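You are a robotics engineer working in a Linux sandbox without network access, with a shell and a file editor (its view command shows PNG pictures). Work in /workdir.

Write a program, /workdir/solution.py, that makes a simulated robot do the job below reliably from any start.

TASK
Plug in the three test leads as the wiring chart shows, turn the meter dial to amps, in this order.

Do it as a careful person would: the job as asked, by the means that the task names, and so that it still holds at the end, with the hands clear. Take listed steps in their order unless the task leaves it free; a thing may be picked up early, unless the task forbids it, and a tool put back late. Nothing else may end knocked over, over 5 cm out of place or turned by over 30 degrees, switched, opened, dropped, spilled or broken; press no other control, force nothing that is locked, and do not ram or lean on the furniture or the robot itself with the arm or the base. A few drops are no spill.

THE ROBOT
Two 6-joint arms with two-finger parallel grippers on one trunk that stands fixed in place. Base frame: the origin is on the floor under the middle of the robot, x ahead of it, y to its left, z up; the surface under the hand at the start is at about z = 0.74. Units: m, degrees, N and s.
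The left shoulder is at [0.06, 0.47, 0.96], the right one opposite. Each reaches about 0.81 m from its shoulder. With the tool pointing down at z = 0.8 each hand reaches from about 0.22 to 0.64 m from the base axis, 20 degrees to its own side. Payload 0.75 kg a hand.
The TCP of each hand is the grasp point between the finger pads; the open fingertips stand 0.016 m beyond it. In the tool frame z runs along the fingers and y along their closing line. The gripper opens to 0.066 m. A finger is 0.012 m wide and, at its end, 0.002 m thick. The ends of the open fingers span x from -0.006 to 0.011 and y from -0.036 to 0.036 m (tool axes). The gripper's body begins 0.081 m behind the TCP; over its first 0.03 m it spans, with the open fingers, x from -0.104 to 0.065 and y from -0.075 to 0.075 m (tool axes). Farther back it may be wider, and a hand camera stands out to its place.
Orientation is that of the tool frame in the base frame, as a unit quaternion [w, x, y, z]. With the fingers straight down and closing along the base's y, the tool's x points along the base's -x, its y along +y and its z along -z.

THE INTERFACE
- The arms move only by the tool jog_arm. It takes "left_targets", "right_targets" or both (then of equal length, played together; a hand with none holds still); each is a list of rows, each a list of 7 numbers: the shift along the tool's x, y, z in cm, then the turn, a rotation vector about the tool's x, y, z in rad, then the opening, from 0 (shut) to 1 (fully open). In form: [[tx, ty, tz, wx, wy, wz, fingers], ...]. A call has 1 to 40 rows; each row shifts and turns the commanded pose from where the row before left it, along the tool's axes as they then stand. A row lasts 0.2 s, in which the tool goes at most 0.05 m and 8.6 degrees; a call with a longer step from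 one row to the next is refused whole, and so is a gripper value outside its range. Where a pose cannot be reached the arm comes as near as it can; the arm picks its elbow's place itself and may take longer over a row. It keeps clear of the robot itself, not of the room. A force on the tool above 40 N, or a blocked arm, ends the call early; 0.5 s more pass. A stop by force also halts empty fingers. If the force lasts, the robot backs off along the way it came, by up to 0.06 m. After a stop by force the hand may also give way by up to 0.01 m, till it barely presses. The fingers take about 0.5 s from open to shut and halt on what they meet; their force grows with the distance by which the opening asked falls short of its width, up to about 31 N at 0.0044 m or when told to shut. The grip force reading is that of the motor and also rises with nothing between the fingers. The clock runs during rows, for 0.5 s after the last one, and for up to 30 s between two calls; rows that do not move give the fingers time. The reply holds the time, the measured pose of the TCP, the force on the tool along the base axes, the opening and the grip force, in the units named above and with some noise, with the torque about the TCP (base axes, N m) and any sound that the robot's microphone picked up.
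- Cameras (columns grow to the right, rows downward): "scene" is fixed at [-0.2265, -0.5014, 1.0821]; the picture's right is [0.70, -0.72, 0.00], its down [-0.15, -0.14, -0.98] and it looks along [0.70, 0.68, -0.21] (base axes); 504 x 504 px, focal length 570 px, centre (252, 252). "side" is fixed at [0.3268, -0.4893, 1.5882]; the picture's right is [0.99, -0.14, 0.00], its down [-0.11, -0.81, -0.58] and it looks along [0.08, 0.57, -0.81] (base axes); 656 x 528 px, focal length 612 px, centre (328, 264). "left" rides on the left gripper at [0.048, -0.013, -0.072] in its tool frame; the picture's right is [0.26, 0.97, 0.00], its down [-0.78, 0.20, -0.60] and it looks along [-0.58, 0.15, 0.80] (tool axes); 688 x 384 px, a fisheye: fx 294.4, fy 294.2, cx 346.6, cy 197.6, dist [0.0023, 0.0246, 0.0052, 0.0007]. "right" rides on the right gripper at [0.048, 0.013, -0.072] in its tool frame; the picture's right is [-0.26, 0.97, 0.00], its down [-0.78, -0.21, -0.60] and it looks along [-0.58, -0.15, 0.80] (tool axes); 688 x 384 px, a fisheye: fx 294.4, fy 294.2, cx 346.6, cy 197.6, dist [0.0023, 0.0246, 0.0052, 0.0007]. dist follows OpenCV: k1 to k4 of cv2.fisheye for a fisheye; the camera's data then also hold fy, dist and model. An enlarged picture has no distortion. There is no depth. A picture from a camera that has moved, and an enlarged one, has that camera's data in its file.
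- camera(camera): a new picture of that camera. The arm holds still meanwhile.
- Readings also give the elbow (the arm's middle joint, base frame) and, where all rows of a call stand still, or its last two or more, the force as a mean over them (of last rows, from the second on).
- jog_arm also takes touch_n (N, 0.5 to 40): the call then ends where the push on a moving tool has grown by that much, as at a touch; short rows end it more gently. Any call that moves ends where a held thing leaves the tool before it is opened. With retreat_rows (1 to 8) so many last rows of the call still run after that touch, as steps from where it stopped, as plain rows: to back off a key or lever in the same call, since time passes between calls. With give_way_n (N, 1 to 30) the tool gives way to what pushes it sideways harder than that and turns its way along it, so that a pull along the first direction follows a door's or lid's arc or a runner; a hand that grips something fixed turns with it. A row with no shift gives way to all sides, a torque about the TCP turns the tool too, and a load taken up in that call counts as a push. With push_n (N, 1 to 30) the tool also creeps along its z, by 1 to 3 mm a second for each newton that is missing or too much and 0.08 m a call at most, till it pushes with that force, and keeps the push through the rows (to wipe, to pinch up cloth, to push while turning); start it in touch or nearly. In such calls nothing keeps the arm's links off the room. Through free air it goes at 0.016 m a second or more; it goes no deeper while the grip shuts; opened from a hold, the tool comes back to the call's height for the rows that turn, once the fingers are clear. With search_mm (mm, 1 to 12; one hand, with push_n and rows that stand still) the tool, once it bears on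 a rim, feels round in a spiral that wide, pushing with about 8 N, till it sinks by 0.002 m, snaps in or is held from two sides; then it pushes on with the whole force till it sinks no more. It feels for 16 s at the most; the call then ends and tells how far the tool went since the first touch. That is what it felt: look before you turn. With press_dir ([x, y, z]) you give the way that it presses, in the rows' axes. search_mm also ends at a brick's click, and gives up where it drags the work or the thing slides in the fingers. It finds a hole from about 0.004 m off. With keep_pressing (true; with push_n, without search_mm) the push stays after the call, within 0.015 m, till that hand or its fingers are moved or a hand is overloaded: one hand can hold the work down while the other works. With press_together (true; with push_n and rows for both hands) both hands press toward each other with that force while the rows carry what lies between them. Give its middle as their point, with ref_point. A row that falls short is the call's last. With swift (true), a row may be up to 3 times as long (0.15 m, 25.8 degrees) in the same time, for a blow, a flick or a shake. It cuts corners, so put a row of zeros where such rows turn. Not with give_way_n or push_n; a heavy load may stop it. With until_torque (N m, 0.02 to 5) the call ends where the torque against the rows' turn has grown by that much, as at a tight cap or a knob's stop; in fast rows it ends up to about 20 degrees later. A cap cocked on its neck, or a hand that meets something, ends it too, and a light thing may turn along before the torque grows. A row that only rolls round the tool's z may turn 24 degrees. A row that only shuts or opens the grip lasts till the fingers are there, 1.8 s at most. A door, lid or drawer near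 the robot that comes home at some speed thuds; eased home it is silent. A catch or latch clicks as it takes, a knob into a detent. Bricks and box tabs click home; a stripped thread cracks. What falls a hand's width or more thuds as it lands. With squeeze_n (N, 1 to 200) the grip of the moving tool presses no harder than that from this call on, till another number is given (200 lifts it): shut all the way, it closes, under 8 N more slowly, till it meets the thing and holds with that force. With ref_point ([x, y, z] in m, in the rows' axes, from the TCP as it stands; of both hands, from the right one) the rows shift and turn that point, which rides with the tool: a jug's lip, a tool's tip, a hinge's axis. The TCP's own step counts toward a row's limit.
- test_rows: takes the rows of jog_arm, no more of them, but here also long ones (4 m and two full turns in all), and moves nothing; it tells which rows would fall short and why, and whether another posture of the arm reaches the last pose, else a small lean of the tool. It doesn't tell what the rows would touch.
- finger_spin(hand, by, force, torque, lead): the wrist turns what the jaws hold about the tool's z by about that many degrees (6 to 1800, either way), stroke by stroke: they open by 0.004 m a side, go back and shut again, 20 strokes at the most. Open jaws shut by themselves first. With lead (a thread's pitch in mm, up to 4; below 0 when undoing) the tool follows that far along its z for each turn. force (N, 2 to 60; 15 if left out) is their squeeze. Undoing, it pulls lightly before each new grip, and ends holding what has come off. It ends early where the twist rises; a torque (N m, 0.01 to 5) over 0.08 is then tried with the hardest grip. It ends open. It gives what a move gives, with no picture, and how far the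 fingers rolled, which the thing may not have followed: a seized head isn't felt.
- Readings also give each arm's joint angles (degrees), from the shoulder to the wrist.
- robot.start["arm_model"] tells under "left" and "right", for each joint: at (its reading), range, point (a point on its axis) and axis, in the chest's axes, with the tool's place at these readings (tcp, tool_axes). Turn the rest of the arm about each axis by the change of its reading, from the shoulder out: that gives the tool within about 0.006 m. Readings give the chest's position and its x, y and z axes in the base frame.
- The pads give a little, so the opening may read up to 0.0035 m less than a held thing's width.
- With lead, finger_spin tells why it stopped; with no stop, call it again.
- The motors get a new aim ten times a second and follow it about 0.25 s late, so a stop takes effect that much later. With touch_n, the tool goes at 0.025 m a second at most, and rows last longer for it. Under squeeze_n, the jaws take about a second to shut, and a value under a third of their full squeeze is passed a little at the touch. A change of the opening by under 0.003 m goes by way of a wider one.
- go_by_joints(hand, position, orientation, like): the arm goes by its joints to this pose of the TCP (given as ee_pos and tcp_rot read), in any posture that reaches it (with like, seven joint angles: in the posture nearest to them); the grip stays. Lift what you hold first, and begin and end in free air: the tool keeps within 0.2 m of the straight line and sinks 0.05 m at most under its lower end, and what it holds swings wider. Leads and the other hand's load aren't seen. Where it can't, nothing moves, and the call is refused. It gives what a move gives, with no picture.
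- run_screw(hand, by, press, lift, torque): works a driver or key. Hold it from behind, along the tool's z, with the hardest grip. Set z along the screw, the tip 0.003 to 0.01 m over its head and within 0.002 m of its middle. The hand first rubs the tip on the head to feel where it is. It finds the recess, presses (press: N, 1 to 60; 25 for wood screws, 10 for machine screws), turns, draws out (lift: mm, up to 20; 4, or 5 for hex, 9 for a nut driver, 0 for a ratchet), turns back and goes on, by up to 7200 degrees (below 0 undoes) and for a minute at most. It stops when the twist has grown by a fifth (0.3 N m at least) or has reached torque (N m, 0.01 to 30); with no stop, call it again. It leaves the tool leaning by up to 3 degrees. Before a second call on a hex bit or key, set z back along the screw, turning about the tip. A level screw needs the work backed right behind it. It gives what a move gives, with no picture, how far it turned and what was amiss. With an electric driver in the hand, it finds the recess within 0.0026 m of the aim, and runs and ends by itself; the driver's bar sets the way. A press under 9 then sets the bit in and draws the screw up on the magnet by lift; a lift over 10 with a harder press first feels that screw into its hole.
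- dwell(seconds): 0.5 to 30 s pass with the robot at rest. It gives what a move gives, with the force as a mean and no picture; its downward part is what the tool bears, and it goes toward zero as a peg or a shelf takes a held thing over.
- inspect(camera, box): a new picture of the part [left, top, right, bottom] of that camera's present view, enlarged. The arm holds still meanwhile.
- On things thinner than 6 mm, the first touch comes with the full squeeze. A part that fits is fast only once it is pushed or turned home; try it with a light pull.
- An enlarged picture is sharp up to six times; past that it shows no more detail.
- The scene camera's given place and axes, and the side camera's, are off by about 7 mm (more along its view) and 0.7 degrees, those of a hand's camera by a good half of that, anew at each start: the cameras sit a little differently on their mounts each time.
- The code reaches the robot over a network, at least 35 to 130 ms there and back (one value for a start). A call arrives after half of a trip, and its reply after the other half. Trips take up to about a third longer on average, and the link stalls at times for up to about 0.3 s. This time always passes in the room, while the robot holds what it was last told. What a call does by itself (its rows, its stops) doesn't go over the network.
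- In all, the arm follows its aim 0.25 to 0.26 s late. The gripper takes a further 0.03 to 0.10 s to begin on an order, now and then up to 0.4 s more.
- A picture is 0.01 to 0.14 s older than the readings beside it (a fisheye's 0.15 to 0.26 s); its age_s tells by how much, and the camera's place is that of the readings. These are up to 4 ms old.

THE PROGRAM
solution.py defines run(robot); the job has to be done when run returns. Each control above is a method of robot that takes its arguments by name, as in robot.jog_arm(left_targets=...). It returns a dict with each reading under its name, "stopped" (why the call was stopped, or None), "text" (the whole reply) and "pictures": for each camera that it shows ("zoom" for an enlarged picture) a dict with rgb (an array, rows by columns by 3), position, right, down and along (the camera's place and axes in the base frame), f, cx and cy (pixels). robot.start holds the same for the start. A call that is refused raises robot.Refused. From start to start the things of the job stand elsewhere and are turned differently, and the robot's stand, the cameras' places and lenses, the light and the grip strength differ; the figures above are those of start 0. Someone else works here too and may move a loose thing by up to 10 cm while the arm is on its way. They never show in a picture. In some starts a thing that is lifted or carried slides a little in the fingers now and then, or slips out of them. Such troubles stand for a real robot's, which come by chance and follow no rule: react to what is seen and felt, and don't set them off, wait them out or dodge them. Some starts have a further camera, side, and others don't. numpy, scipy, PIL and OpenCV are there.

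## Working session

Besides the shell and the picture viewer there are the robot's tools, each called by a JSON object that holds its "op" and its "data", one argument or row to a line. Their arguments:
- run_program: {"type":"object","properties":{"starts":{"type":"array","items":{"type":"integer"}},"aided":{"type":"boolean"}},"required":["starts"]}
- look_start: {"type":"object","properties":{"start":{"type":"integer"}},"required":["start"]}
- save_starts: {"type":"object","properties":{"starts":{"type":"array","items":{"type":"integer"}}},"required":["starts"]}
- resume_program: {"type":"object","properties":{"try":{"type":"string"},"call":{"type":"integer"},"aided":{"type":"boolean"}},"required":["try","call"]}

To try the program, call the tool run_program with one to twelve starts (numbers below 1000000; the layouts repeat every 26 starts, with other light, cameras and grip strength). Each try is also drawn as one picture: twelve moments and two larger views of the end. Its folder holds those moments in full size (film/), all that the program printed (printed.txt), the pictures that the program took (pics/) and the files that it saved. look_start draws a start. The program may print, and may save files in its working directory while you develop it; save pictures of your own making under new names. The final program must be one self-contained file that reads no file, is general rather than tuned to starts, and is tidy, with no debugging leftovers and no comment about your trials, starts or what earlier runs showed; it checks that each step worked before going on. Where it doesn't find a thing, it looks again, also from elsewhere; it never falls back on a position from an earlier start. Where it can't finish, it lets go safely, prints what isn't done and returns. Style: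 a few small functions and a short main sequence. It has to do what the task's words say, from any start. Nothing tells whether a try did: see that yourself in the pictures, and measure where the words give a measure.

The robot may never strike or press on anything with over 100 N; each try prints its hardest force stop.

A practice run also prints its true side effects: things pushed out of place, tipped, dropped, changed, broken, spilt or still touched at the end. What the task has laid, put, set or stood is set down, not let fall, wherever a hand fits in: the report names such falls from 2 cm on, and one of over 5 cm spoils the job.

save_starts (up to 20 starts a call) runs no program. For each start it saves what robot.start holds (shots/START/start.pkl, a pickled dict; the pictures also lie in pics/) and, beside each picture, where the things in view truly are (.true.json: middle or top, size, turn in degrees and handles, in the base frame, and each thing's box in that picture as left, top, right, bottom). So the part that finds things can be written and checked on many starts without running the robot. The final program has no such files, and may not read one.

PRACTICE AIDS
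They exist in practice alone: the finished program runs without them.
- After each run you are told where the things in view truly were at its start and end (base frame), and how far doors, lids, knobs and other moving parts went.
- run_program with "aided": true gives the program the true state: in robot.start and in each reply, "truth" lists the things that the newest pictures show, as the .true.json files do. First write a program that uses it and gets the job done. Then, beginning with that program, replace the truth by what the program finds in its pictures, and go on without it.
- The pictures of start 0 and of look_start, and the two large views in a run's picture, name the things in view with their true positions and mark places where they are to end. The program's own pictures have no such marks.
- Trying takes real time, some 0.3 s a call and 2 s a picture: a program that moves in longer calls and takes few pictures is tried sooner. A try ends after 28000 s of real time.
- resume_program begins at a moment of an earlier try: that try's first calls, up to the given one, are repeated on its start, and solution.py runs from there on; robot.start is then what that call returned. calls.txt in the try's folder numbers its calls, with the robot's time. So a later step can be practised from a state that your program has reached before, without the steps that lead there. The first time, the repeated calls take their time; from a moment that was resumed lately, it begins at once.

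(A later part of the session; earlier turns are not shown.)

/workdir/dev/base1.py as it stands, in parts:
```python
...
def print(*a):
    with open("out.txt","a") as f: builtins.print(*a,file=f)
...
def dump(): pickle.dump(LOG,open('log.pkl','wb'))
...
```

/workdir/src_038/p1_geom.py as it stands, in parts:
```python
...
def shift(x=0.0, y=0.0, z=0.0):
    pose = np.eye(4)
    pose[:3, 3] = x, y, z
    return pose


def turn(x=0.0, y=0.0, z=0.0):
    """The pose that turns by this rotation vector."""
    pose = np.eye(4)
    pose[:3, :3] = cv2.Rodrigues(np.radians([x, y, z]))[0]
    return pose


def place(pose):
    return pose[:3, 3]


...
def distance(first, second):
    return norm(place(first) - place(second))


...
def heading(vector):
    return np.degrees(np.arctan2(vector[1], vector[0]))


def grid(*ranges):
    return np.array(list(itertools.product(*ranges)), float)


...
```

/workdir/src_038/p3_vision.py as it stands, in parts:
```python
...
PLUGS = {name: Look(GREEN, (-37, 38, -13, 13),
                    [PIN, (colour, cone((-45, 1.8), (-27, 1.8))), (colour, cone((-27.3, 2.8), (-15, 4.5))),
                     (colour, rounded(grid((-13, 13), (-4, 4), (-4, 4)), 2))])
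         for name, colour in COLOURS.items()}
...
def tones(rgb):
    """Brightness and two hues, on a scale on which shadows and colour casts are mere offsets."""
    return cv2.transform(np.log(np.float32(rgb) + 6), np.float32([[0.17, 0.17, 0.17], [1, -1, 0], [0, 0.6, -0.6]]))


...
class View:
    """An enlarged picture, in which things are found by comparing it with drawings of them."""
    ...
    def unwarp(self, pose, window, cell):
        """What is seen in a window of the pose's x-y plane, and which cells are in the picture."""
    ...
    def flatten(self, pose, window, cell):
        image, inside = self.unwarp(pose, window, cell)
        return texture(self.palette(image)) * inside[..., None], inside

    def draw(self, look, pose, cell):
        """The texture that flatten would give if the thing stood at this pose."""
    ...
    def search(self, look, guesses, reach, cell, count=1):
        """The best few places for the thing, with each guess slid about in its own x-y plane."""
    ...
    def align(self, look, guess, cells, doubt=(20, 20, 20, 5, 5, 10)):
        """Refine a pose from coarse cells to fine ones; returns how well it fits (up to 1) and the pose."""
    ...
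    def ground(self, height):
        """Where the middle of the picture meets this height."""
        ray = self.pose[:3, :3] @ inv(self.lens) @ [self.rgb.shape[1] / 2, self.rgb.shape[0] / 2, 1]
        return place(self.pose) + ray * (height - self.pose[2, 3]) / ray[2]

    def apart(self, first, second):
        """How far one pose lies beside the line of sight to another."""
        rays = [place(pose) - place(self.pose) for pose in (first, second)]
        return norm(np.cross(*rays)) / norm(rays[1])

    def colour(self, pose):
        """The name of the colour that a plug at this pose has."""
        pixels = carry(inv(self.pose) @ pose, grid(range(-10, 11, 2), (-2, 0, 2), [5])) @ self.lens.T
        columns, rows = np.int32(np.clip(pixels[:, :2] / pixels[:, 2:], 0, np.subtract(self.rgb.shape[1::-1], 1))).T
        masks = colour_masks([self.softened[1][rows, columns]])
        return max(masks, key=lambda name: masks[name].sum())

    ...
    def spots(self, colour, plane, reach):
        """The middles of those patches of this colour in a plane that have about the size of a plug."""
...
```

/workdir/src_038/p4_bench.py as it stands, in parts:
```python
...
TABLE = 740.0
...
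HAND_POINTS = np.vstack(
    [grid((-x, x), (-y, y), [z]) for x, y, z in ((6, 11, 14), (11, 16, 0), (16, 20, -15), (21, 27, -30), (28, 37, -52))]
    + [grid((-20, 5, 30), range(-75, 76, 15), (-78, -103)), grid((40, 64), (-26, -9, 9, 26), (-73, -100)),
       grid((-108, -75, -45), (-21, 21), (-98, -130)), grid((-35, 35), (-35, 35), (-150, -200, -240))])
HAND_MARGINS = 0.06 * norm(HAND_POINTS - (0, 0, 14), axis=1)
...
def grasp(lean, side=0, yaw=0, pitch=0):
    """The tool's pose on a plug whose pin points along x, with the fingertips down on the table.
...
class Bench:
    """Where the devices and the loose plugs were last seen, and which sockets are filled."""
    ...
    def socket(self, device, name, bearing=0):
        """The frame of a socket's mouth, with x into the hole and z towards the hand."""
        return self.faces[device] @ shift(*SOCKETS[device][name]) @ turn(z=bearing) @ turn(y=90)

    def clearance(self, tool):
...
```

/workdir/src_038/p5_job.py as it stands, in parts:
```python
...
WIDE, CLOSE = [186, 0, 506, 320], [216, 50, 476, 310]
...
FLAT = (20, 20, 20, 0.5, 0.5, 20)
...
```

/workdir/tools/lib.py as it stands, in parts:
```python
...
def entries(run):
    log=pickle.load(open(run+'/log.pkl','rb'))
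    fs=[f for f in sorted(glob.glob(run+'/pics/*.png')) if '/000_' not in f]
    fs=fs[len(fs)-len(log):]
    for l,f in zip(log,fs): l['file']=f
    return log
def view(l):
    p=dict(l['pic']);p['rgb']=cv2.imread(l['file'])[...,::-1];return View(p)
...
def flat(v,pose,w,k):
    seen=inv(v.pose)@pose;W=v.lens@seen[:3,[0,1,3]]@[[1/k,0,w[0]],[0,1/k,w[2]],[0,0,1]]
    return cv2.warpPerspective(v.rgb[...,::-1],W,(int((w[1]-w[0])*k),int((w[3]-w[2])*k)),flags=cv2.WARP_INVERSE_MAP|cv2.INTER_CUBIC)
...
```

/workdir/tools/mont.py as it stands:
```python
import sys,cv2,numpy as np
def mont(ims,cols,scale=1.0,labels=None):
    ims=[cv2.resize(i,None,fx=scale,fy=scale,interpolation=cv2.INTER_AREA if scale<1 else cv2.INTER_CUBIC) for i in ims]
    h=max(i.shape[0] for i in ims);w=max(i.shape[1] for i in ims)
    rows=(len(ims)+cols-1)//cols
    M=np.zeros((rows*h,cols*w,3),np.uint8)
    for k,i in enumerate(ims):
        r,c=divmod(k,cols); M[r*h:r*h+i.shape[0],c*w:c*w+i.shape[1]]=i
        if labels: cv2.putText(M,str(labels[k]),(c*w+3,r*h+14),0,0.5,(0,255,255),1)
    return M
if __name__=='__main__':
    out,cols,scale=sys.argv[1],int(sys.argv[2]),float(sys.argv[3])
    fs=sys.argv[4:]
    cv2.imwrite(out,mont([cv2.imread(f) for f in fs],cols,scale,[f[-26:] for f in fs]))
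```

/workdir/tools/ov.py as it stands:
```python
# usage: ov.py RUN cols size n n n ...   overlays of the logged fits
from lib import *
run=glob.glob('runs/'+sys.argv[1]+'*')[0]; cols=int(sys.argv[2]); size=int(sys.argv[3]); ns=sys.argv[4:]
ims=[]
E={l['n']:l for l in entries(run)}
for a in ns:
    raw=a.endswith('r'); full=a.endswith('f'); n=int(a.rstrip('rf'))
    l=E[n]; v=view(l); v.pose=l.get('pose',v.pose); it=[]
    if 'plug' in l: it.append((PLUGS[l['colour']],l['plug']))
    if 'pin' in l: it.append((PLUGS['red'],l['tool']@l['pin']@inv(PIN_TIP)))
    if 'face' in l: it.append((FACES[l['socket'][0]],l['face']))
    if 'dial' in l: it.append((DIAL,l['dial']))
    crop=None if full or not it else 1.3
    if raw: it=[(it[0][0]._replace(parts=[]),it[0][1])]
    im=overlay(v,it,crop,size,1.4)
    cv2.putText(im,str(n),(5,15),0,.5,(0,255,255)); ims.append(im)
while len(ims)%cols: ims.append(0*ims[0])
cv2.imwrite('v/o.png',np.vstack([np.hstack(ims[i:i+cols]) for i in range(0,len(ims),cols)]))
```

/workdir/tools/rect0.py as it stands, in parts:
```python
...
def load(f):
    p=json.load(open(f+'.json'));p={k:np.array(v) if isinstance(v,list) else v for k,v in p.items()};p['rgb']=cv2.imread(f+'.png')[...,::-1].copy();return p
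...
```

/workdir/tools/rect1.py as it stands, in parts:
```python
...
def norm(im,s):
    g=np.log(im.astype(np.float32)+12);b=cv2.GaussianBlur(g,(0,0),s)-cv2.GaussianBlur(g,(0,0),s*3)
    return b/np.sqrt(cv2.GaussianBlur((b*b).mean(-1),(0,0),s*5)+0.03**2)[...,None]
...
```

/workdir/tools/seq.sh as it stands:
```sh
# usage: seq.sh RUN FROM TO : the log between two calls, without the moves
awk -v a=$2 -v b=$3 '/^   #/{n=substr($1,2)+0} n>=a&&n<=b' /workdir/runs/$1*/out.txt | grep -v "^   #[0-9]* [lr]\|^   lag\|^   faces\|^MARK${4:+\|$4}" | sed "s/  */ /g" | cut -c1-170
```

View /workdir/v/o1.png

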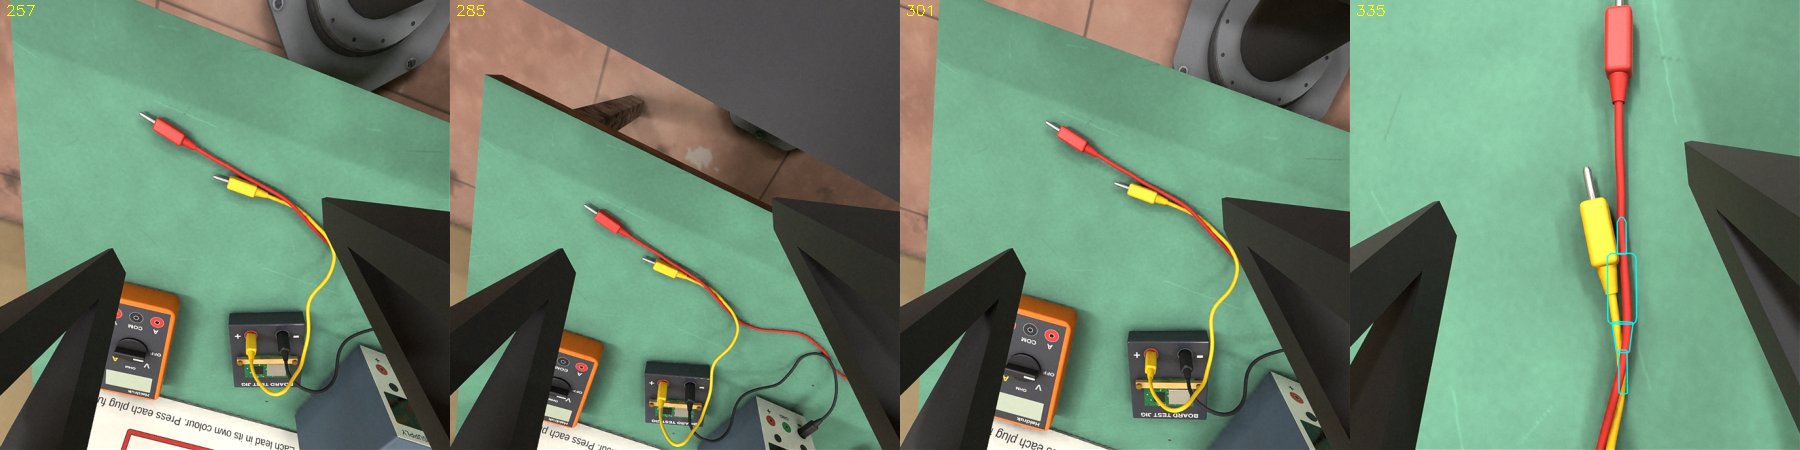

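```bash
cd /workdir && cat tools/lib.py; ls tools dev | head -120; sh tools/seq.sh 038_start103 255 345 "pic$\|hole" | cut -c1-200
```

```text
import json,glob,pickle,sys,time,os
exec(''.join(open(f).read() for f in sorted(glob.glob('src/p[0-9]*.py'))))
from mont import mont
np.set_printoptions(precision=1, suppress=True, linewidth=200)
def entries(run):
    log=pickle.load(open(run+'/log.pkl','rb'))
    fs=[f for f in sorted(glob.glob(run+'/pics/*.png')) if '/000_' not in f]
    fs=fs[len(fs)-len(log):]
    for l,f in zip(log,fs): l['file']=f
    return log
def view(l):
    p=dict(l['pic']);p['rgb']=cv2.imread(l['file'])[...,::-1];return View(p)
def tool(l):
    s=l['args']['camera'];T=shift(*np.multiply(l['state'][s+'_ee_pos'],1000));T[:3,:3]=Rotation.from_quat(np.roll(l['state'][s+'_tcp_rot'],-1)).as_matrix();return T
def truth(run):
    T=pickle.load(open(run+'/truth.pkl','rb'));F={};PL=[]
    for t in T:
        D=shift(*np.multiply(t['centre'][:2],1000),740)@turn(z=t.get('yaw',0))
        if t['name']=='bench supply':F['supply']=D@shift(y=-90)@turn(x=90)
        if t['name']=='test jig':F['jig']=D@shift(z=30)
        if t['name']=='orange multimeter':F['meter']=D@shift(z=36)
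    for c in('black','yellow','red'):
        Ld=[t for t in T if t['name']==c+' test lead']
        for t in T:
            if t['name']==c+' banana plug' and Ld:
                p=np.array(t['centre'])*1000;e=min(np.array(Ld[0]['corners'])*1000,key=lambda e:norm(e-p))
                if all(norm(p-place(o))>8 for _,o in PL): PL.append((c,shift(*p)@turn(z=heading(p-e))))
    return F,PL
def proj(v,P):
    u=carry(inv(v.pose),P)@v.lens.T;return u[...,:2]/u[...,2:]
def overlay(v,items,crop=None,size=300,gain=1):
    im=cv2.convertScaleAbs(v.rgb[...,::-1],alpha=gain);o=np.zeros(2);k=size/im.shape[0]
    if crop:
        look,pose=items[0][:2];w=look.window;u=proj(v,carry(pose,grid(w[:2],w[2:],[0])));c=(u.min(0)+u.max(0))/2;h=np.ptp(u,axis=0).max()/2*crop;o=c-h;k=size/2/h
    im=cv2.warpAffine(blur(im,max(.01,.4/k)),np.array([[k,0,-o[0]*k],[0,k,-o[1]*k]]),(size,size),flags=cv2.INTER_CUBIC)
    for it in items:
        for _,p in it[0].parts:
            cv2.polylines(im,[cv2.convexHull(np.int32((proj(v,carry(it[1],p))-o)*k*16))],True,(255,255,0),1,cv2.LINE_AA,4)
        if len(it)>2: cv2.putText(im,it[2],tuple(int(x) for x in np.clip((proj(v,place(it[1]))-o)*k+[10,0],0,size-30)),0,.45,(255,255,255))
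    return im
RUNS=sorted(glob.glob('runs/015_*')+glob.glob('runs/016_*'))
def flat(v,pose,w,k):
    seen=inv(v.pose)@pose;W=v.lens@seen[:3,[0,1,3]]@[[1/k,0,w[0]],[0,1/k,w[2]],[0,0,1]]
    return cv2.warpPerspective(v.rgb[...,::-1],W,(int((w[1]-w[0])*k),int((w[3]-w[2])*k)),flags=cv2.WARP_INVERSE_MAP|cv2.INTER_CUBIC)
def marks(im,w,k,step=5):
    im=np.ascontiguousarray(np.uint8(np.clip(im,0,255)))
    for x in range(-200,200,step):
        for y in range(-200,200,step):
            cv2.drawMarker(im,(int((x-w[0])*k),int((y-w[2])*k)),(255,255,0),0,3 if x and y else 7)
        if x%(2*step)==0:
            cv2.putText(im,str(x),(int((x-w[0])*k)-8,12),0,.35,(0,255,255));cv2.putText(im,str(x),(0,int((x-w[2])*k)+4),0,.35,(0,255,255))
    return im
def cview(run,l):
    v=view(l);v.pose=tool(l)@pickle.load(open('dev/mounts.pkl','rb'))[run,l['args']['camera']];return v
def scatter(pts,xr,yr,title,step=0.5,size=260):
    im=np.full((size,size,3),255,np.uint8); f=lambda x,y:(int((x-xr[0])/(xr[1]-xr[0])*size),int(size-(y-yr[0])/(yr[1]-yr[0])*size))
    for g in np.arange(-40,41)*step:
        c=(0,0,0) if g==0 else (215,215,215); cv2.line(im,f(g,yr[0]),f(g,yr[1]),c); cv2.line(im,f(xr[0],g),f(xr[1],g),c)
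    for x,y,c in pts: cv2.circle(im,f(x,y),1,c,-1)
    cv2.putText(im,title,(3,12),0,.4,(0,0,0)); cv2.rectangle(im,(0,0),(size-1,size-1),(0,128,0)); return im
dev:
al0.pkl
base0.py
base1.py
cols.pkl
face_jig.png
face_meter.png
face_supply.png
mounts.pkl
steps.pkl

tools:
adj.py
brief.sh
build.sh
col.py
cond.py
dialplan.py
dialscore.py
ed.py
err0.py
feas.py
final.sh
first.sh
g.py
held.py
held2.py
held3.py
heldset.py
id.py
last.sh
lib.py
mont.py
noise.py
occ.py
ov.py
pitch.py
pitch2.py
plan.py
push2.py
pushes.py
rect0.py
rect1.py
rect2.py
rect3.py
resume.sh
seq.sh
short.sh
show.sh
slide.py
slide2.py
steps.py
steps2.py
steps3.py
summ.py
summ2.py
t1.py
t10.py
t11.py
t2.py
t3.py
t4.py
t5.py
t6.py
t7.py
t8.py
t9.py
LOOK right [ 370. -190.] {} ['red 0.27 (318 -255 745|-105)']
LOOK right [370. -60.] {'supply': '(520 83 740|-97)'} ['red 0.26 (324 -265 747|-104)']
LOOK right [ 370. -320.] {} ['red 0.28 (326 -255 748|-105)']
LOOK left [370. 60.] {'supply': '(514 89 740|-94)', 'jig': '(559 -80 770|-68)'} ['red 0.26 (451 242 742|73)']
LOOK left [370. 190.] {'supply': '(515 89 740|-94)'} ['red 0.25 (450 241 744|74)']
LOOK left [370. 320.] {} ['red 0.24 (452 240 743|73)']
LOOK right [ 490. -200.] {'meter': '(606 -259 776|-88)', 'jig': '(563 -82 770|-70)'} ['yellow -0.05 (356 -178 733|-93)']
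LOOK right [ 490. -350.] {'meter': '(611 -260 776|-89)'} []
LOOK right [490. -50.] {'jig': '(552 -92 770|-69)'} []
LOOK left [490. 90.] {'supply': '(515 89 740|-94)', 'jig': '(557 -78 770|-67)'} ['red 0.29 (450 242 742|74)']
LOOK left [490. 230.] {} ['red 0.28 (449 240 745|74)']
LOOK left [490. 370.] {} ['red 0.25 (451 239 743|74)']
LOOK right [ 270. -200.] {} ['red 0.25 (318 -261 740|-105)', 'yellow -0.06 (349 -180 741|-94)']
LOOK right [ 270. -350.] {} ['red 0.26 (327 -258 744|-105)']
LOOK right [270. -50.] {'supply': '(518 79 740|-97)'} ['red 0.23 (324 -269 746|-104)']
LOOK left [270. 90.] {} ['red 0.10 (455 242 736|73)', 'yellow -0.05 (360 -189 743|-91)']
LOOK left [270. 230.] {'supply': '(513 89 740|-94)'} ['red 0.23 (454 239 740|74)']
LOOK left [270. 370.] {} ['red 0.22 (457 238 739|74)']
LOOK right [ 360.3 -189.4] {} ['red 0.27 (320 -255 748|-104)']
LOOK right [ 370. -190.] {} ['red 0.27 (320 -255 749|-104)']
LOOK right [370. -60.] {'supply': '(519 84 740|-96)'} ['red 0.26 (324 -265 747|-104)']
LOOK right [ 370. -320.] {} ['red 0.28 (327 -255 751|-105)']
LOOK left [370. 60.] {'jig': '(555 -87 770|-67)', 'supply': '(510 81 740|-94)'} ['red 0.26 (448 235 734|74)']
LOOK left [370. 190.] {'supply': '(515 89 740|-94)'} ['red 0.25 (450 241 743|73)']
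LOOK left [370. 320.] {} ['red 0.25 (451 240 744|74)']
LOOK right [ 490. -200.] {'meter': '(605 -259 776|-88)', 'jig': '(563 -81 770|-70)'} []
LOOK right [ 490. -350.] {'meter': '(610 -258 776|-88)'} ['red 0.11 (329 -260 743|-105)']
LOOK right [490. -50.] {'jig': '(552 -92 770|-69)'} []
LOOK left [490. 90.] {'supply': '(515 89 740|-94)', 'jig': '(557 -78 770|-67)'} ['red 0.29 (450 241 743|74)']
LOOK left [490. 230.] {} ['red 0.29 (449 239 751|74)', 'black -0.06 (391 71 724|-118)']
LOOK left [490. 370.] {} ['red 0.26 (450 240 743|74)']
LOOK right [ 270. -200.] {} ['red 0.26 (319 -259 743|-105)', 'yellow -0.08 (349 -178 745|-93)']
LOOK right [ 270. -350.] {} ['red 0.26 (327 -258 746|-105)']
LOOK right [270. -50.] {} ['red 0.25 (315 -262 740|-104)', 'yellow -0.04 (347 -183 737|-93)']
PICK yellow (347 -183 737|-93) right for ('meter', 'COM') [40. 0. 0.]
sight yellow 0.32 (348 -154 745|-104) [-29.2 -0.6 7.9] [ -0. -0. -11.]
TROUBLE #335 the yellow plug isn't where it was seen
LOOK left [514.6 88.7] {'supply': '(515 89 740|-94)', 'jig': '(555 -77 770|-67)'} ['red 0.28 (451 241 741|73)']
LOOK right [ 609.7 -258.2] {'meter': '(609 -258 776|-88)'} []
```

```bash
cd /workdir && python3 tools/ov.py 038_start102 3 500 135f 137f 139f 2>&1 | tail -1; grep "#13[6-9] \|#14[0-2] " -A1 runs/038_start102/out.txt | cut -c1-200
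```

```text
   #136 r38 t=218.3 rt=372 p=[ 515.  -206.5  858.9] q=[ 44  40  77 -44  68 -73] F=[2.6 2.7 4.8] w=56.1
   lag [-0.21, 0.61, 0.37, -0.3, -0.02, 0.03] way [1, 1, 1, -1, -1, 1] miss [ 0.5 -1.2 -2. ]
   #137 pic
mount right 0.55 [-4.2  1.5  7.4]
--
   #138 r4 t=220.7 rt=376 p=[ 516.1 -207.4  787.2] q=[ 44  48  78 -46  62 -67] F=[2.3 1.8 3.3] w=35.9
   lag [-0.21, 0.48, 0.64, -0.73, -0.57, 0.25] way [-1, 1, 1, -1, -1, 1] miss [-1.1 -0.3 -0.3]
   #139 pic
sight yellow 0.8 (527 -215 746|-54) [-1.2  1.9 -1.5] [0.1 0.  0.1]
--
   #140 r3 t=222.4 rt=379 p=[ 519.2 -206.7  780.8] q=[ 44  50  75 -47  64 -68] F=[-26.4 -20.1  18. ] w=23.3
   lag [-0.06, 1.6, -0.84, -0.65, -0.87, 0.04] way [1, 1, -1, -1, 1, -1] miss [ 0.6 -2.9 10.8]
   #141 r1 t=223.4 rt=380 p=[ 518.6 -206.6  781.4] q=[ 44  51  74 -47  65 -68] F=[1.1 5.4 4.1] w=24.8
EVENT #141 stopped in row 1 (right hand): the force on the tool passed its limit at 40 N (the readings are from after the stop); the commanded pose is now the measured one []
TROUBLE #141 the right arm stopped early
   #142 r1 t=224.1 rt=381 p=[ 517.8 -207.2  781.8] q=[ 44  51  75 -47  65 -68] F=[-2.2  2.8  6.1] w=29.2
   #143 r1 t=224.9 rt=382 p=[ 519.9 -205.4  781.6] q=[ 44  50  75 -47  64 -68] F=[1.  3.6 0.1] w=19.1
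```

View /workdir/v/o.png

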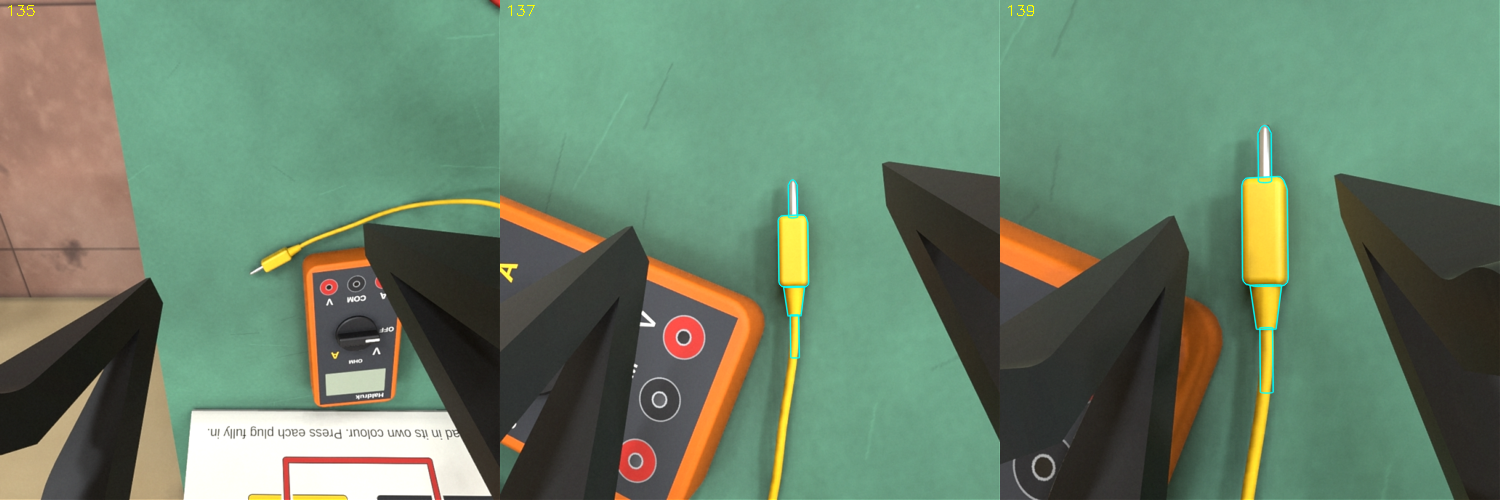

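```bash
cd /workdir && cat > tools/t12.py <<'EOF'
from lib import *
run=glob.glob('runs/038_start102')[0]
E={l['n']:l for l in entries(run)}
st=sorted(glob.glob(run+'/state*.pkl'),key=lambda f:int(f.split('state')[1][:-4])); print([s.split('state')[1][:-4] for s in st])
b=Bench(); b.faces={'meter':shift(601,-124,776)@turn(z=-78)}
plug=shift(524,-215,751)@turn(z=-55)
old=HAND_POINTS.copy()
def setp(P):
    globals().update(HAND_POINTS=P,HAND_MARGINS=0.06*norm(P-(0,0,14),axis=1))
new=np.vstack([grid((-x, x), np.linspace(-y, y,5), [z]) for x, y, z in ((6, 11, 14), (11, 16, 0), (16, 20, -15), (21, 27, -30), (28, 37, -52))]+[old[20:]])
for P in old,new:
    setp(P)
    for pl in plug, shift(527,-215,746)@turn(z=-54):
        print([ (h,round(b.clearance(pl@grasp(*h)),1)) for h in [(40,0,12),(33,0,12),(26,0,12),(40,0,0),(40,0,-12),(40,0,24),(40,7,24),(40,-7,24)]])
EOF
python3 tools/t12.py; python3 - <<'EOF'
import json,glob
for f in glob.glob('/workdir/shots/24/*/*side*.true.json')+glob.glob('/workdir/shots/24/*/*scene*.true.json'):
    for t in json.load(open(f)) if isinstance(json.load(open(f)),list) else json.load(open(f)).get('things',[]):
        if 'meter' in t['name'] or 'yellow' in t['name']: print({k:v for k,v in t.items() if k in('name','centre','yaw','size')})
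    break
EOF
```

```text
['5', '24', '48', '70', '90', '111', '133', '151', '178', '198', '219', '240', '260', '280', '307']
[((40, 0, 12), np.float64(0.4)), ((33, 0, 12), np.float64(-0.1)), ((26, 0, 12), np.float64(-0.6)), ((40, 0, 0), np.float64(-5.8)), ((40, 0, -12), np.float64(-10.9)), ((40, 0, 24), np.float64(3.4)), ((40, 7, 24), np.float64(5.6)), ((40, -7, 24), np.float64(-0.0))]
[((40, 0, 12), np.float64(-2.1)), ((33, 0, 12), np.float64(-1.9)), ((26, 0, 12), np.float64(-1.1)), ((40, 0, 0), np.float64(-7.8)), ((40, 0, -12), np.float64(-15.6)), ((40, 0, 24), np.float64(0.9)), ((40, 7, 24), np.float64(3.2)), ((40, -7, 24), np.float64(-1.9))]
[((40, 0, 12), np.float64(0.4)), ((33, 0, 12), np.float64(-0.1)), ((26, 0, 12), np.float64(-0.6)), ((40, 0, 0), np.float64(-5.8)), ((40, 0, -12), np.float64(-10.9)), ((40, 0, 24), np.float64(3.4)), ((40, 7, 24), np.float64(5.6)), ((40, -7, 24), np.float64(-0.0))]
[((40, 0, 12), np.float64(-2.1)), ((33, 0, 12), np.float64(-1.9)), ((26, 0, 12), np.float64(-1.1)), ((40, 0, 0), np.float64(-7.8)), ((40, 0, -12), np.float64(-15.6)), ((40, 0, 24), np.float64(0.9)), ((40, 7, 24), np.float64(3.2)), ((40, -7, 24), np.float64(-1.9))]
{'name': 'yellow test lead', 'centre': [0.448, -0.062, 0.744]}
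{'name': 'yellow banana plug', 'centre': [0.403, 0.129, 0.746], 'size': [0.012, 0.012, 0.058], 'yaw': -164.0}
{'name': 'yellow banana plug', 'centre': [0.495, -0.254, 0.746], 'size': [0.012, 0.012, 0.058], 'yaw': -29.0}
{'name': 'meter dial', 'centre': [0.596, -0.139, 0.782]}
{'name': 'orange multimeter', 'centre': [0.608, -0.137, 0.758], 'size': [0.094, 0.182, 0.036], 'yaw': -83.0}
```

```bash
cd /workdir && cat > tools/t13.py <<'EOF'
from lib import *
run=glob.glob('runs/038_start103')[0]
E={l['n']:l for l in entries(run)}
ims=[]
for n in (257,259,269,281,285,301):
    l=E[n]; v=view(l); v.pose=l['pose']
    table = shift(*v.ground(TABLE + 6))
    reach, yaws = 0.7 * distance(v.pose, table), np.array([turn(z=yaw) for yaw in range(0, 360, 12)])
    look=PLUGS['yellow']
    sp=v.spots('yellow',table,reach)
    print(n,[place(s).round() for s in sp])
    for s in sp:
        g=v.search(look, s @ yaws, 10, 2)[0]
        for flip in (0,180):
            sc,p=v.align(look,g@turn(z=flip),(1.5,.8),FLAT)
            print('   ',v.colour(g),place(g),round(heading(g[:,0])),round(sc,2),place(p),round(heading(p[:,0])))
        g=shift(*place(s))@turn(z=-93)
        sc,p=v.align(look,g,(1.5,.8),FLAT); print('   *',round(sc,2),place(p),round(heading(p[:,0])))
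        if place(s)[0]<400:
            a=v.unwarp(p,look.window,.8)[0][...,::-1]; b=v.flatten(p,look.window,.8)[0]; c=v.draw(look,p,.8)
            ims.append(cv2.resize(np.vstack([a,np.uint8(np.clip(128+60*b,0,255)),np.uint8(np.clip(128+60*c,0,255))]),None,fx=3,fy=3,interpolation=0))
cv2.imwrite('v/o.png',np.hstack(ims))
EOF
python3 tools/t13.py
```

```text
257 [array([ 349., -174.,  746.])]
    yellow [ 348.1 -164.1  746. ] 96 0.39 [ 349.6 -161.4  740.5] 100
    yellow [ 348.1 -164.1  746. ] 96 0.38 [ 349.4 -171.8  744.8] -93
   * 0.54 [ 349.7 -174.9  743.1] -94
259 [array([ 345., -176.,  746.]), array([ 561., -111.,  746.]), array([563., -57., 746.])]
    yellow [ 345.2 -176.3  746. ] -84 0.54 [ 346.8 -178.8  739.2] -94
    yellow [ 345.2 -176.3  746. ] -84 0.39 [ 346.4 -178.3  741.2] 87
   * 0.54 [ 346.9 -178.8  739.1] -94
    yellow [ 550.7 -117.1  746. ] 180 0.51 [ 521.8 -114.2  773.4] 175
    yellow [ 550.7 -117.1  746. ] 180 0.35 [ 533.4 -114.9  761.8] -2
   * 0.13 [ 562.5 -107.7  747.7] -91
    yellow [553.  -57.4 746. ] 0 0.25 [559.6 -55.5 749.5] 4
    yellow [553.  -57.4 746. ] 0 0.16 [552.9 -54.7 747.3] 174
   * 0.13 [561.6 -64.3 745. ] -95Traceback (most recent call last):
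  File "/workdir/tools/t13.py", line 6, in <module>
    l=E[n]; v=view(l); v.pose=l['pose']
      ~^^^
KeyError: 269
```

View /workdir/v/o.png

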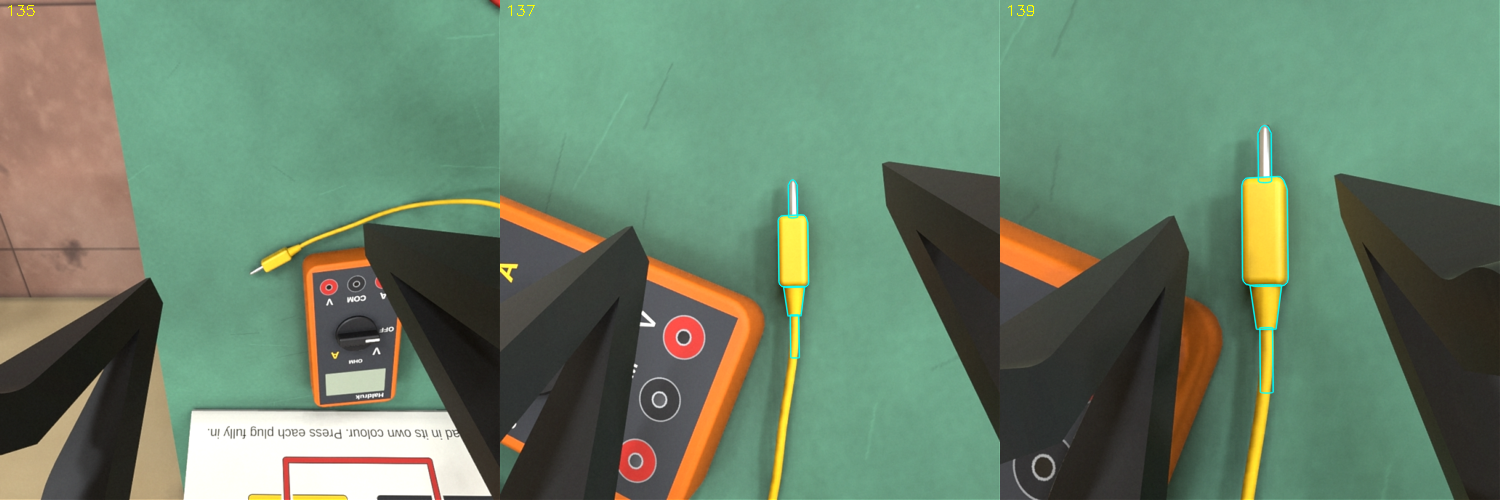

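```bash
cd /workdir && cat > tools/t13.py <<'EOF'
from lib import *
cv2.setNumThreads(1)
PAL={'A':tones,
 'B':lambda rgb: np.minimum(tones(rgb),np.float32([9,.2,9])),
 'B0':lambda rgb: np.minimum(tones(rgb),np.float32([9,0,9])),
 'C':lambda rgb: tones(rgb)*np.float32([1,.4,1]),
 'D':lambda rgb: np.minimum(tones(rgb),np.float32([9,0,9]))*np.float32([1,1,2])}
def find(v,colour):
    table = shift(*v.ground(TABLE + 6)); look=PLUGS[colour]
    reach, yaws = 0.7 * distance(v.pose, table), np.array([turn(z=yaw) for yaw in range(0, 360, 12)])
    guesses = v.search(look, table @ yaws, reach, 2, count=5)
    guesses += [v.search(look, spot @ yaws, 10, 2)[0] for spot in v.spots(colour, table, reach)]
    fits = [v.align(look, guess @ turn(z=flip), (1.5, 0.8), FLAT) for guess in guesses if v.colour(guess) == colour for flip in (0, 180)]
    out=[]
    for s,p in sorted(fits,key=lambda f:-f[0]):
        if s>.35 and all(v.apart(p,q)>9 or p[:3,0]@q[:3,0]<0 for _,q in out): out.append((s,p))
    return out
if __name__=='__main__':
  run=glob.glob('runs/038_start103')[0]
  for l in entries(run):
    if l['n'] in (257,259,261,273,285,301,303,331):
        v=view(l); v.pose=l['pose']
        for k,f in PAL.items():
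            v.palette=f
            print(l['n'],k,["%.2f (%d %d|%d)"%(s,*place(p)[:2],heading(p[:,0])) for s,p in find(v,'yellow')])
EOF
python3 tools/t13.py
```

```text
257 A ['0.39 (349 -161|99)', '0.38 (349 -171|-93)', '0.37 (495 -48|16)']
257 B ['0.66 (349 -174|-93)', '0.46 (348 -175|86)']
257 B0 ['0.68 (348 -175|-93)', '0.44 (347 -175|86)', '0.36 (495 -47|17)']
257 C ['0.64 (349 -174|-93)', '0.61 (529 -109|-161)', '0.44 (535 -107|16)', '0.41 (347 -175|86)']
257 D ['0.81 (347 -175|-93)', '0.68 (529 -109|-161)', '0.50 (531 -108|16)', '0.49 (346 -175|86)']
259 A ['0.54 (346 -178|-93)', '0.52 (520 -114|174)', '0.45 (417 -61|168)', '0.39 (346 -178|86)', '0.37 (528 -114|-1)', '0.35 (494 -63|9)']
259 B ['0.67 (346 -178|-93)', '0.52 (523 -114|174)', '0.48 (345 -177|86)', '0.45 (417 -61|168)', '0.39 (531 -114|-2)', '0.35 (494 -63|9)']
259 B0 ['0.68 (346 -177|-93)', '0.54 (528 -114|174)', '0.46 (345 -176|86)', '0.43 (417 -61|168)', '0.41 (529 -114|-4)']
259 C ['0.65 (520 -114|174)', '0.65 (346 -177|-93)', '0.48 (521 -113|-4)', '0.43 (345 -177|87)', '0.42 (559 -116|176)', '0.37 (495 -63|9)']
259 D ['0.80 (344 -176|-92)', '0.70 (522 -114|174)', '0.52 (522 -114|-4)', '0.50 (344 -176|86)', '0.42 (491 -64|9)', '0.36 (480 -62|-170)']
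261 A []
261 B ['0.42 (357 -171|-93)']
261 B0 ['0.44 (356 -172|-93)']
261 C ['0.42 (356 -173|-93)', '0.35 (567 -302|-175)']
261 D ['0.57 (354 -175|-93)', '0.40 (365 -158|87)', '0.39 (558 -302|-174)', '0.36 (567 -302|-4)']
273 A []
273 B []
273 B0 ['0.53 (359 -168|-93)', '0.39 (359 -168|86)']
273 C ['0.50 (359 -167|-93)', '0.36 (359 -167|86)']
273 D ['0.56 (359 -170|-93)', '0.42 (359 -168|86)']
285 A ['0.51 (348 -179|-94)', '0.40 (415 -63|-179)']
285 B ['0.65 (349 -179|-94)', '0.42 (445 -62|0)', '0.42 (348 -179|85)', '0.40 (412 -65|-179)', '0.39 (371 -93|-115)']
285 B0 ['0.67 (348 -179|-94)', '0.41 (350 -179|85)', '0.39 (453 -58|0)', '0.38 (415 -64|179)', '0.38 (370 -93|-114)']
285 C ['0.64 (350 -178|-93)', '0.38 (351 -178|86)']
285 D ['0.76 (348 -179|-93)', '0.43 (354 -178|85)', '0.40 (365 -98|-113)', '0.36 (494 -46|24)', '0.35 (361 -97|55)']
301 A ['0.40 (350 -161|98)', '0.35 (549 -102|-160)']
301 B ['0.65 (350 -175|-93)', '0.44 (349 -175|86)', '0.39 (371 -87|-117)', '0.37 (374 -81|57)']
301 B0 ['0.65 (350 -175|-93)', '0.51 (547 -103|-163)', '0.42 (349 -175|86)', '0.41 (451 -52|-4)', '0.41 (416 -56|175)', '0.37 (546 -104|12)']
301 C ['0.61 (350 -175|-93)', '0.58 (543 -105|-163)', '0.43 (537 -107|13)', '0.37 (349 -175|86)']
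301 D ['0.80 (349 -175|-92)', '0.66 (539 -106|-163)', '0.47 (348 -174|87)', '0.47 (532 -109|13)']
303 A ['0.48 (528 -114|169)', '0.40 (447 -65|-13)', '0.38 (345 -164|98)', '0.36 (493 -64|8)']
303 B ['0.65 (346 -177|-93)', '0.50 (529 -114|170)', '0.48 (346 -177|86)', '0.42 (449 -64|-13)', '0.35 (493 -64|8)']
303 B0 ['0.66 (346 -177|-93)', '0.53 (531 -115|170)', '0.46 (345 -176|87)', '0.42 (450 -64|-13)', '0.36 (529 -114|-6)']
303 C ['0.63 (527 -114|170)', '0.62 (346 -177|-92)', '0.43 (345 -176|87)', '0.43 (521 -112|-6)', '0.40 (546 -115|1)', '0.38 (567 -118|174)', '0.37 (494 -64|8)']
303 D ['0.80 (345 -174|-92)', '0.68 (527 -114|170)', '0.50 (344 -174|87)', '0.46 (518 -112|-7)', '0.40 (492 -64|7)', '0.35 (368 -86|56)']
331 A []
331 B []
331 B0 []
331 C ['0.41 (530 -299|172)']
331 D ['0.44 (529 -300|172)', '0.39 (355 -179|-95)']
```

```bash
cd /workdir && cat > tools/t14.py <<'EOF'
from t13 import *
PAL['E']=lambda rgb: np.minimum(tones(rgb),np.float32([9,.1,9]))*np.float32([1,1,1.5])
part=int(sys.argv[1]); out=[]
for run in sorted(glob.glob('runs/03[68]_*'))[part::2]:
    S=sorted((pickle.load(open(f,'rb')) for f in glob.glob(run+'/state*.pkl')),key=lambda s:s[0])
    L=[l for l in entries(run) if l['args']['box']==WIDE and 'face' not in l and 'dial' not in l and l['state'][l['args']['camera']+'_width']>.06]
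    for l in L[:14]:
        v=view(l); v.pose=l['pose']
        b=Bench(); b.__dict__.update(([s for s in S if s[0]<=l['n']] or S[:1])[-1][1])
        seated=[b.socket(*s)@shift(-15) for s in b.filled]
        r={}
        for k in 'A','B0','D','E':
            v.palette=PAL[k]; r[k]=[(s,p,min([v.apart(p,q) for q in seated]+[99])) for s,p in find(v,'yellow')]
        out.append((run,l['n'],v.pose,r))
pickle.dump(out,open(f'dev/yel{part}.pkl','wb'))
EOF
(python3 tools/t14.py 0 & python3 tools/t14.py 1; wait) 2>&1 | tail -3; ls dev
```

```text
al0.pkl
base0.py
base1.py
cols.pkl
face_jig.png
face_meter.png
face_supply.png
mounts.pkl
steps.pkl
yel0.pkl
yel1.pkl
```

```bash
cd /workdir && cat > tools/t15.py <<'EOF'
from lib import *
D=pickle.load(open('dev/yel0.pkl','rb'))+pickle.load(open('dev/yel1.pkl','rb'))
K=['A','B0','D','E']; rows=[]
for run,n,vp,r in D:
    class V: pose=vp
    cl=[]
    for k in K[::-1]:
        for s,p,d in r[k]:
            if d<15: continue
            c=next((c for c in cl if View.apart(V,p,c['p'])<9),None)
            if c is None: c=dict(p=p,run=run,n=n,d=d); cl.append(c)
            key=k if p[:3,0]@c['p'][:3,0]>0 else k+'f'
            c[key]=max(c.get(key,0),s)
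    rows+=cl
print(len(D),len(rows))
for k in K: print(k,np.histogram([c.get(k,0) for c in rows],np.arange(.4,1,.04))[0])
print(np.arange(.4,1,.04).round(2).tolist())
pos=[c for c in rows if c.get('E',0)>.7]
for k in K: print(k,'flip margin',np.percentile([c.get(k,0)-c.get(k+'f',.35) for c in pos],[0,2,10,50]).round(2).tolist())
amb=sorted([c for c in rows if (c.get('E',0)>.52 or c.get('A',0)>.49) and (c.get('A',0)<.62 or c.get('E',0)<.7)],key=lambda c:-c.get('E',0))
ims=[]; cache={}
for c in amb[:80]:
    if c['run'] not in cache: cache[c['run']]={l['n']:l for l in entries(c['run'])}
    l=cache[c['run']][c['n']]; v=view(l); v.pose=l['pose']
    im=np.ascontiguousarray(flat(v,c['p'],(-50,50,-25,25),1.6))
    cv2.putText(im,' '.join('%d'%(100*c.get(k,0)) for k in K),(2,12),0,.42,(255,255,255)); ims.append(im)
print(len(amb))
while len(ims)%10: ims.append(0*ims[0])
cv2.imwrite('v/o.png',np.vstack([np.hstack(ims[i:i+10]) for i in range(0,len(ims),10)]))
EOF
python3 tools/t15.py
```

```text
283 869
A [78 23  7  5  0  0  3  7 13 40 78 22  0  0]
B0 [77 10  9  2  2  0  8 11 24 65 50  6  0  0]
D [96 15 11  6  6  4  5 10  7  8 40 89 15  0]
E [89 16  9  7  4  5  2  8  7 16 65 65  3  0]
[0.4, 0.44, 0.48, 0.52, 0.56, 0.6, 0.64, 0.68, 0.72, 0.76, 0.8, 0.84, 0.88, 0.92, 0.96]
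A flip margin [0.0, 0.2, 0.23, 0.27]
B0 flip margin [0.18, 0.22, 0.25, 0.29]
D flip margin [0.22, 0.27, 0.3, 0.34]
E flip margin [0.2, 0.25, 0.28, 0.32]
26
```

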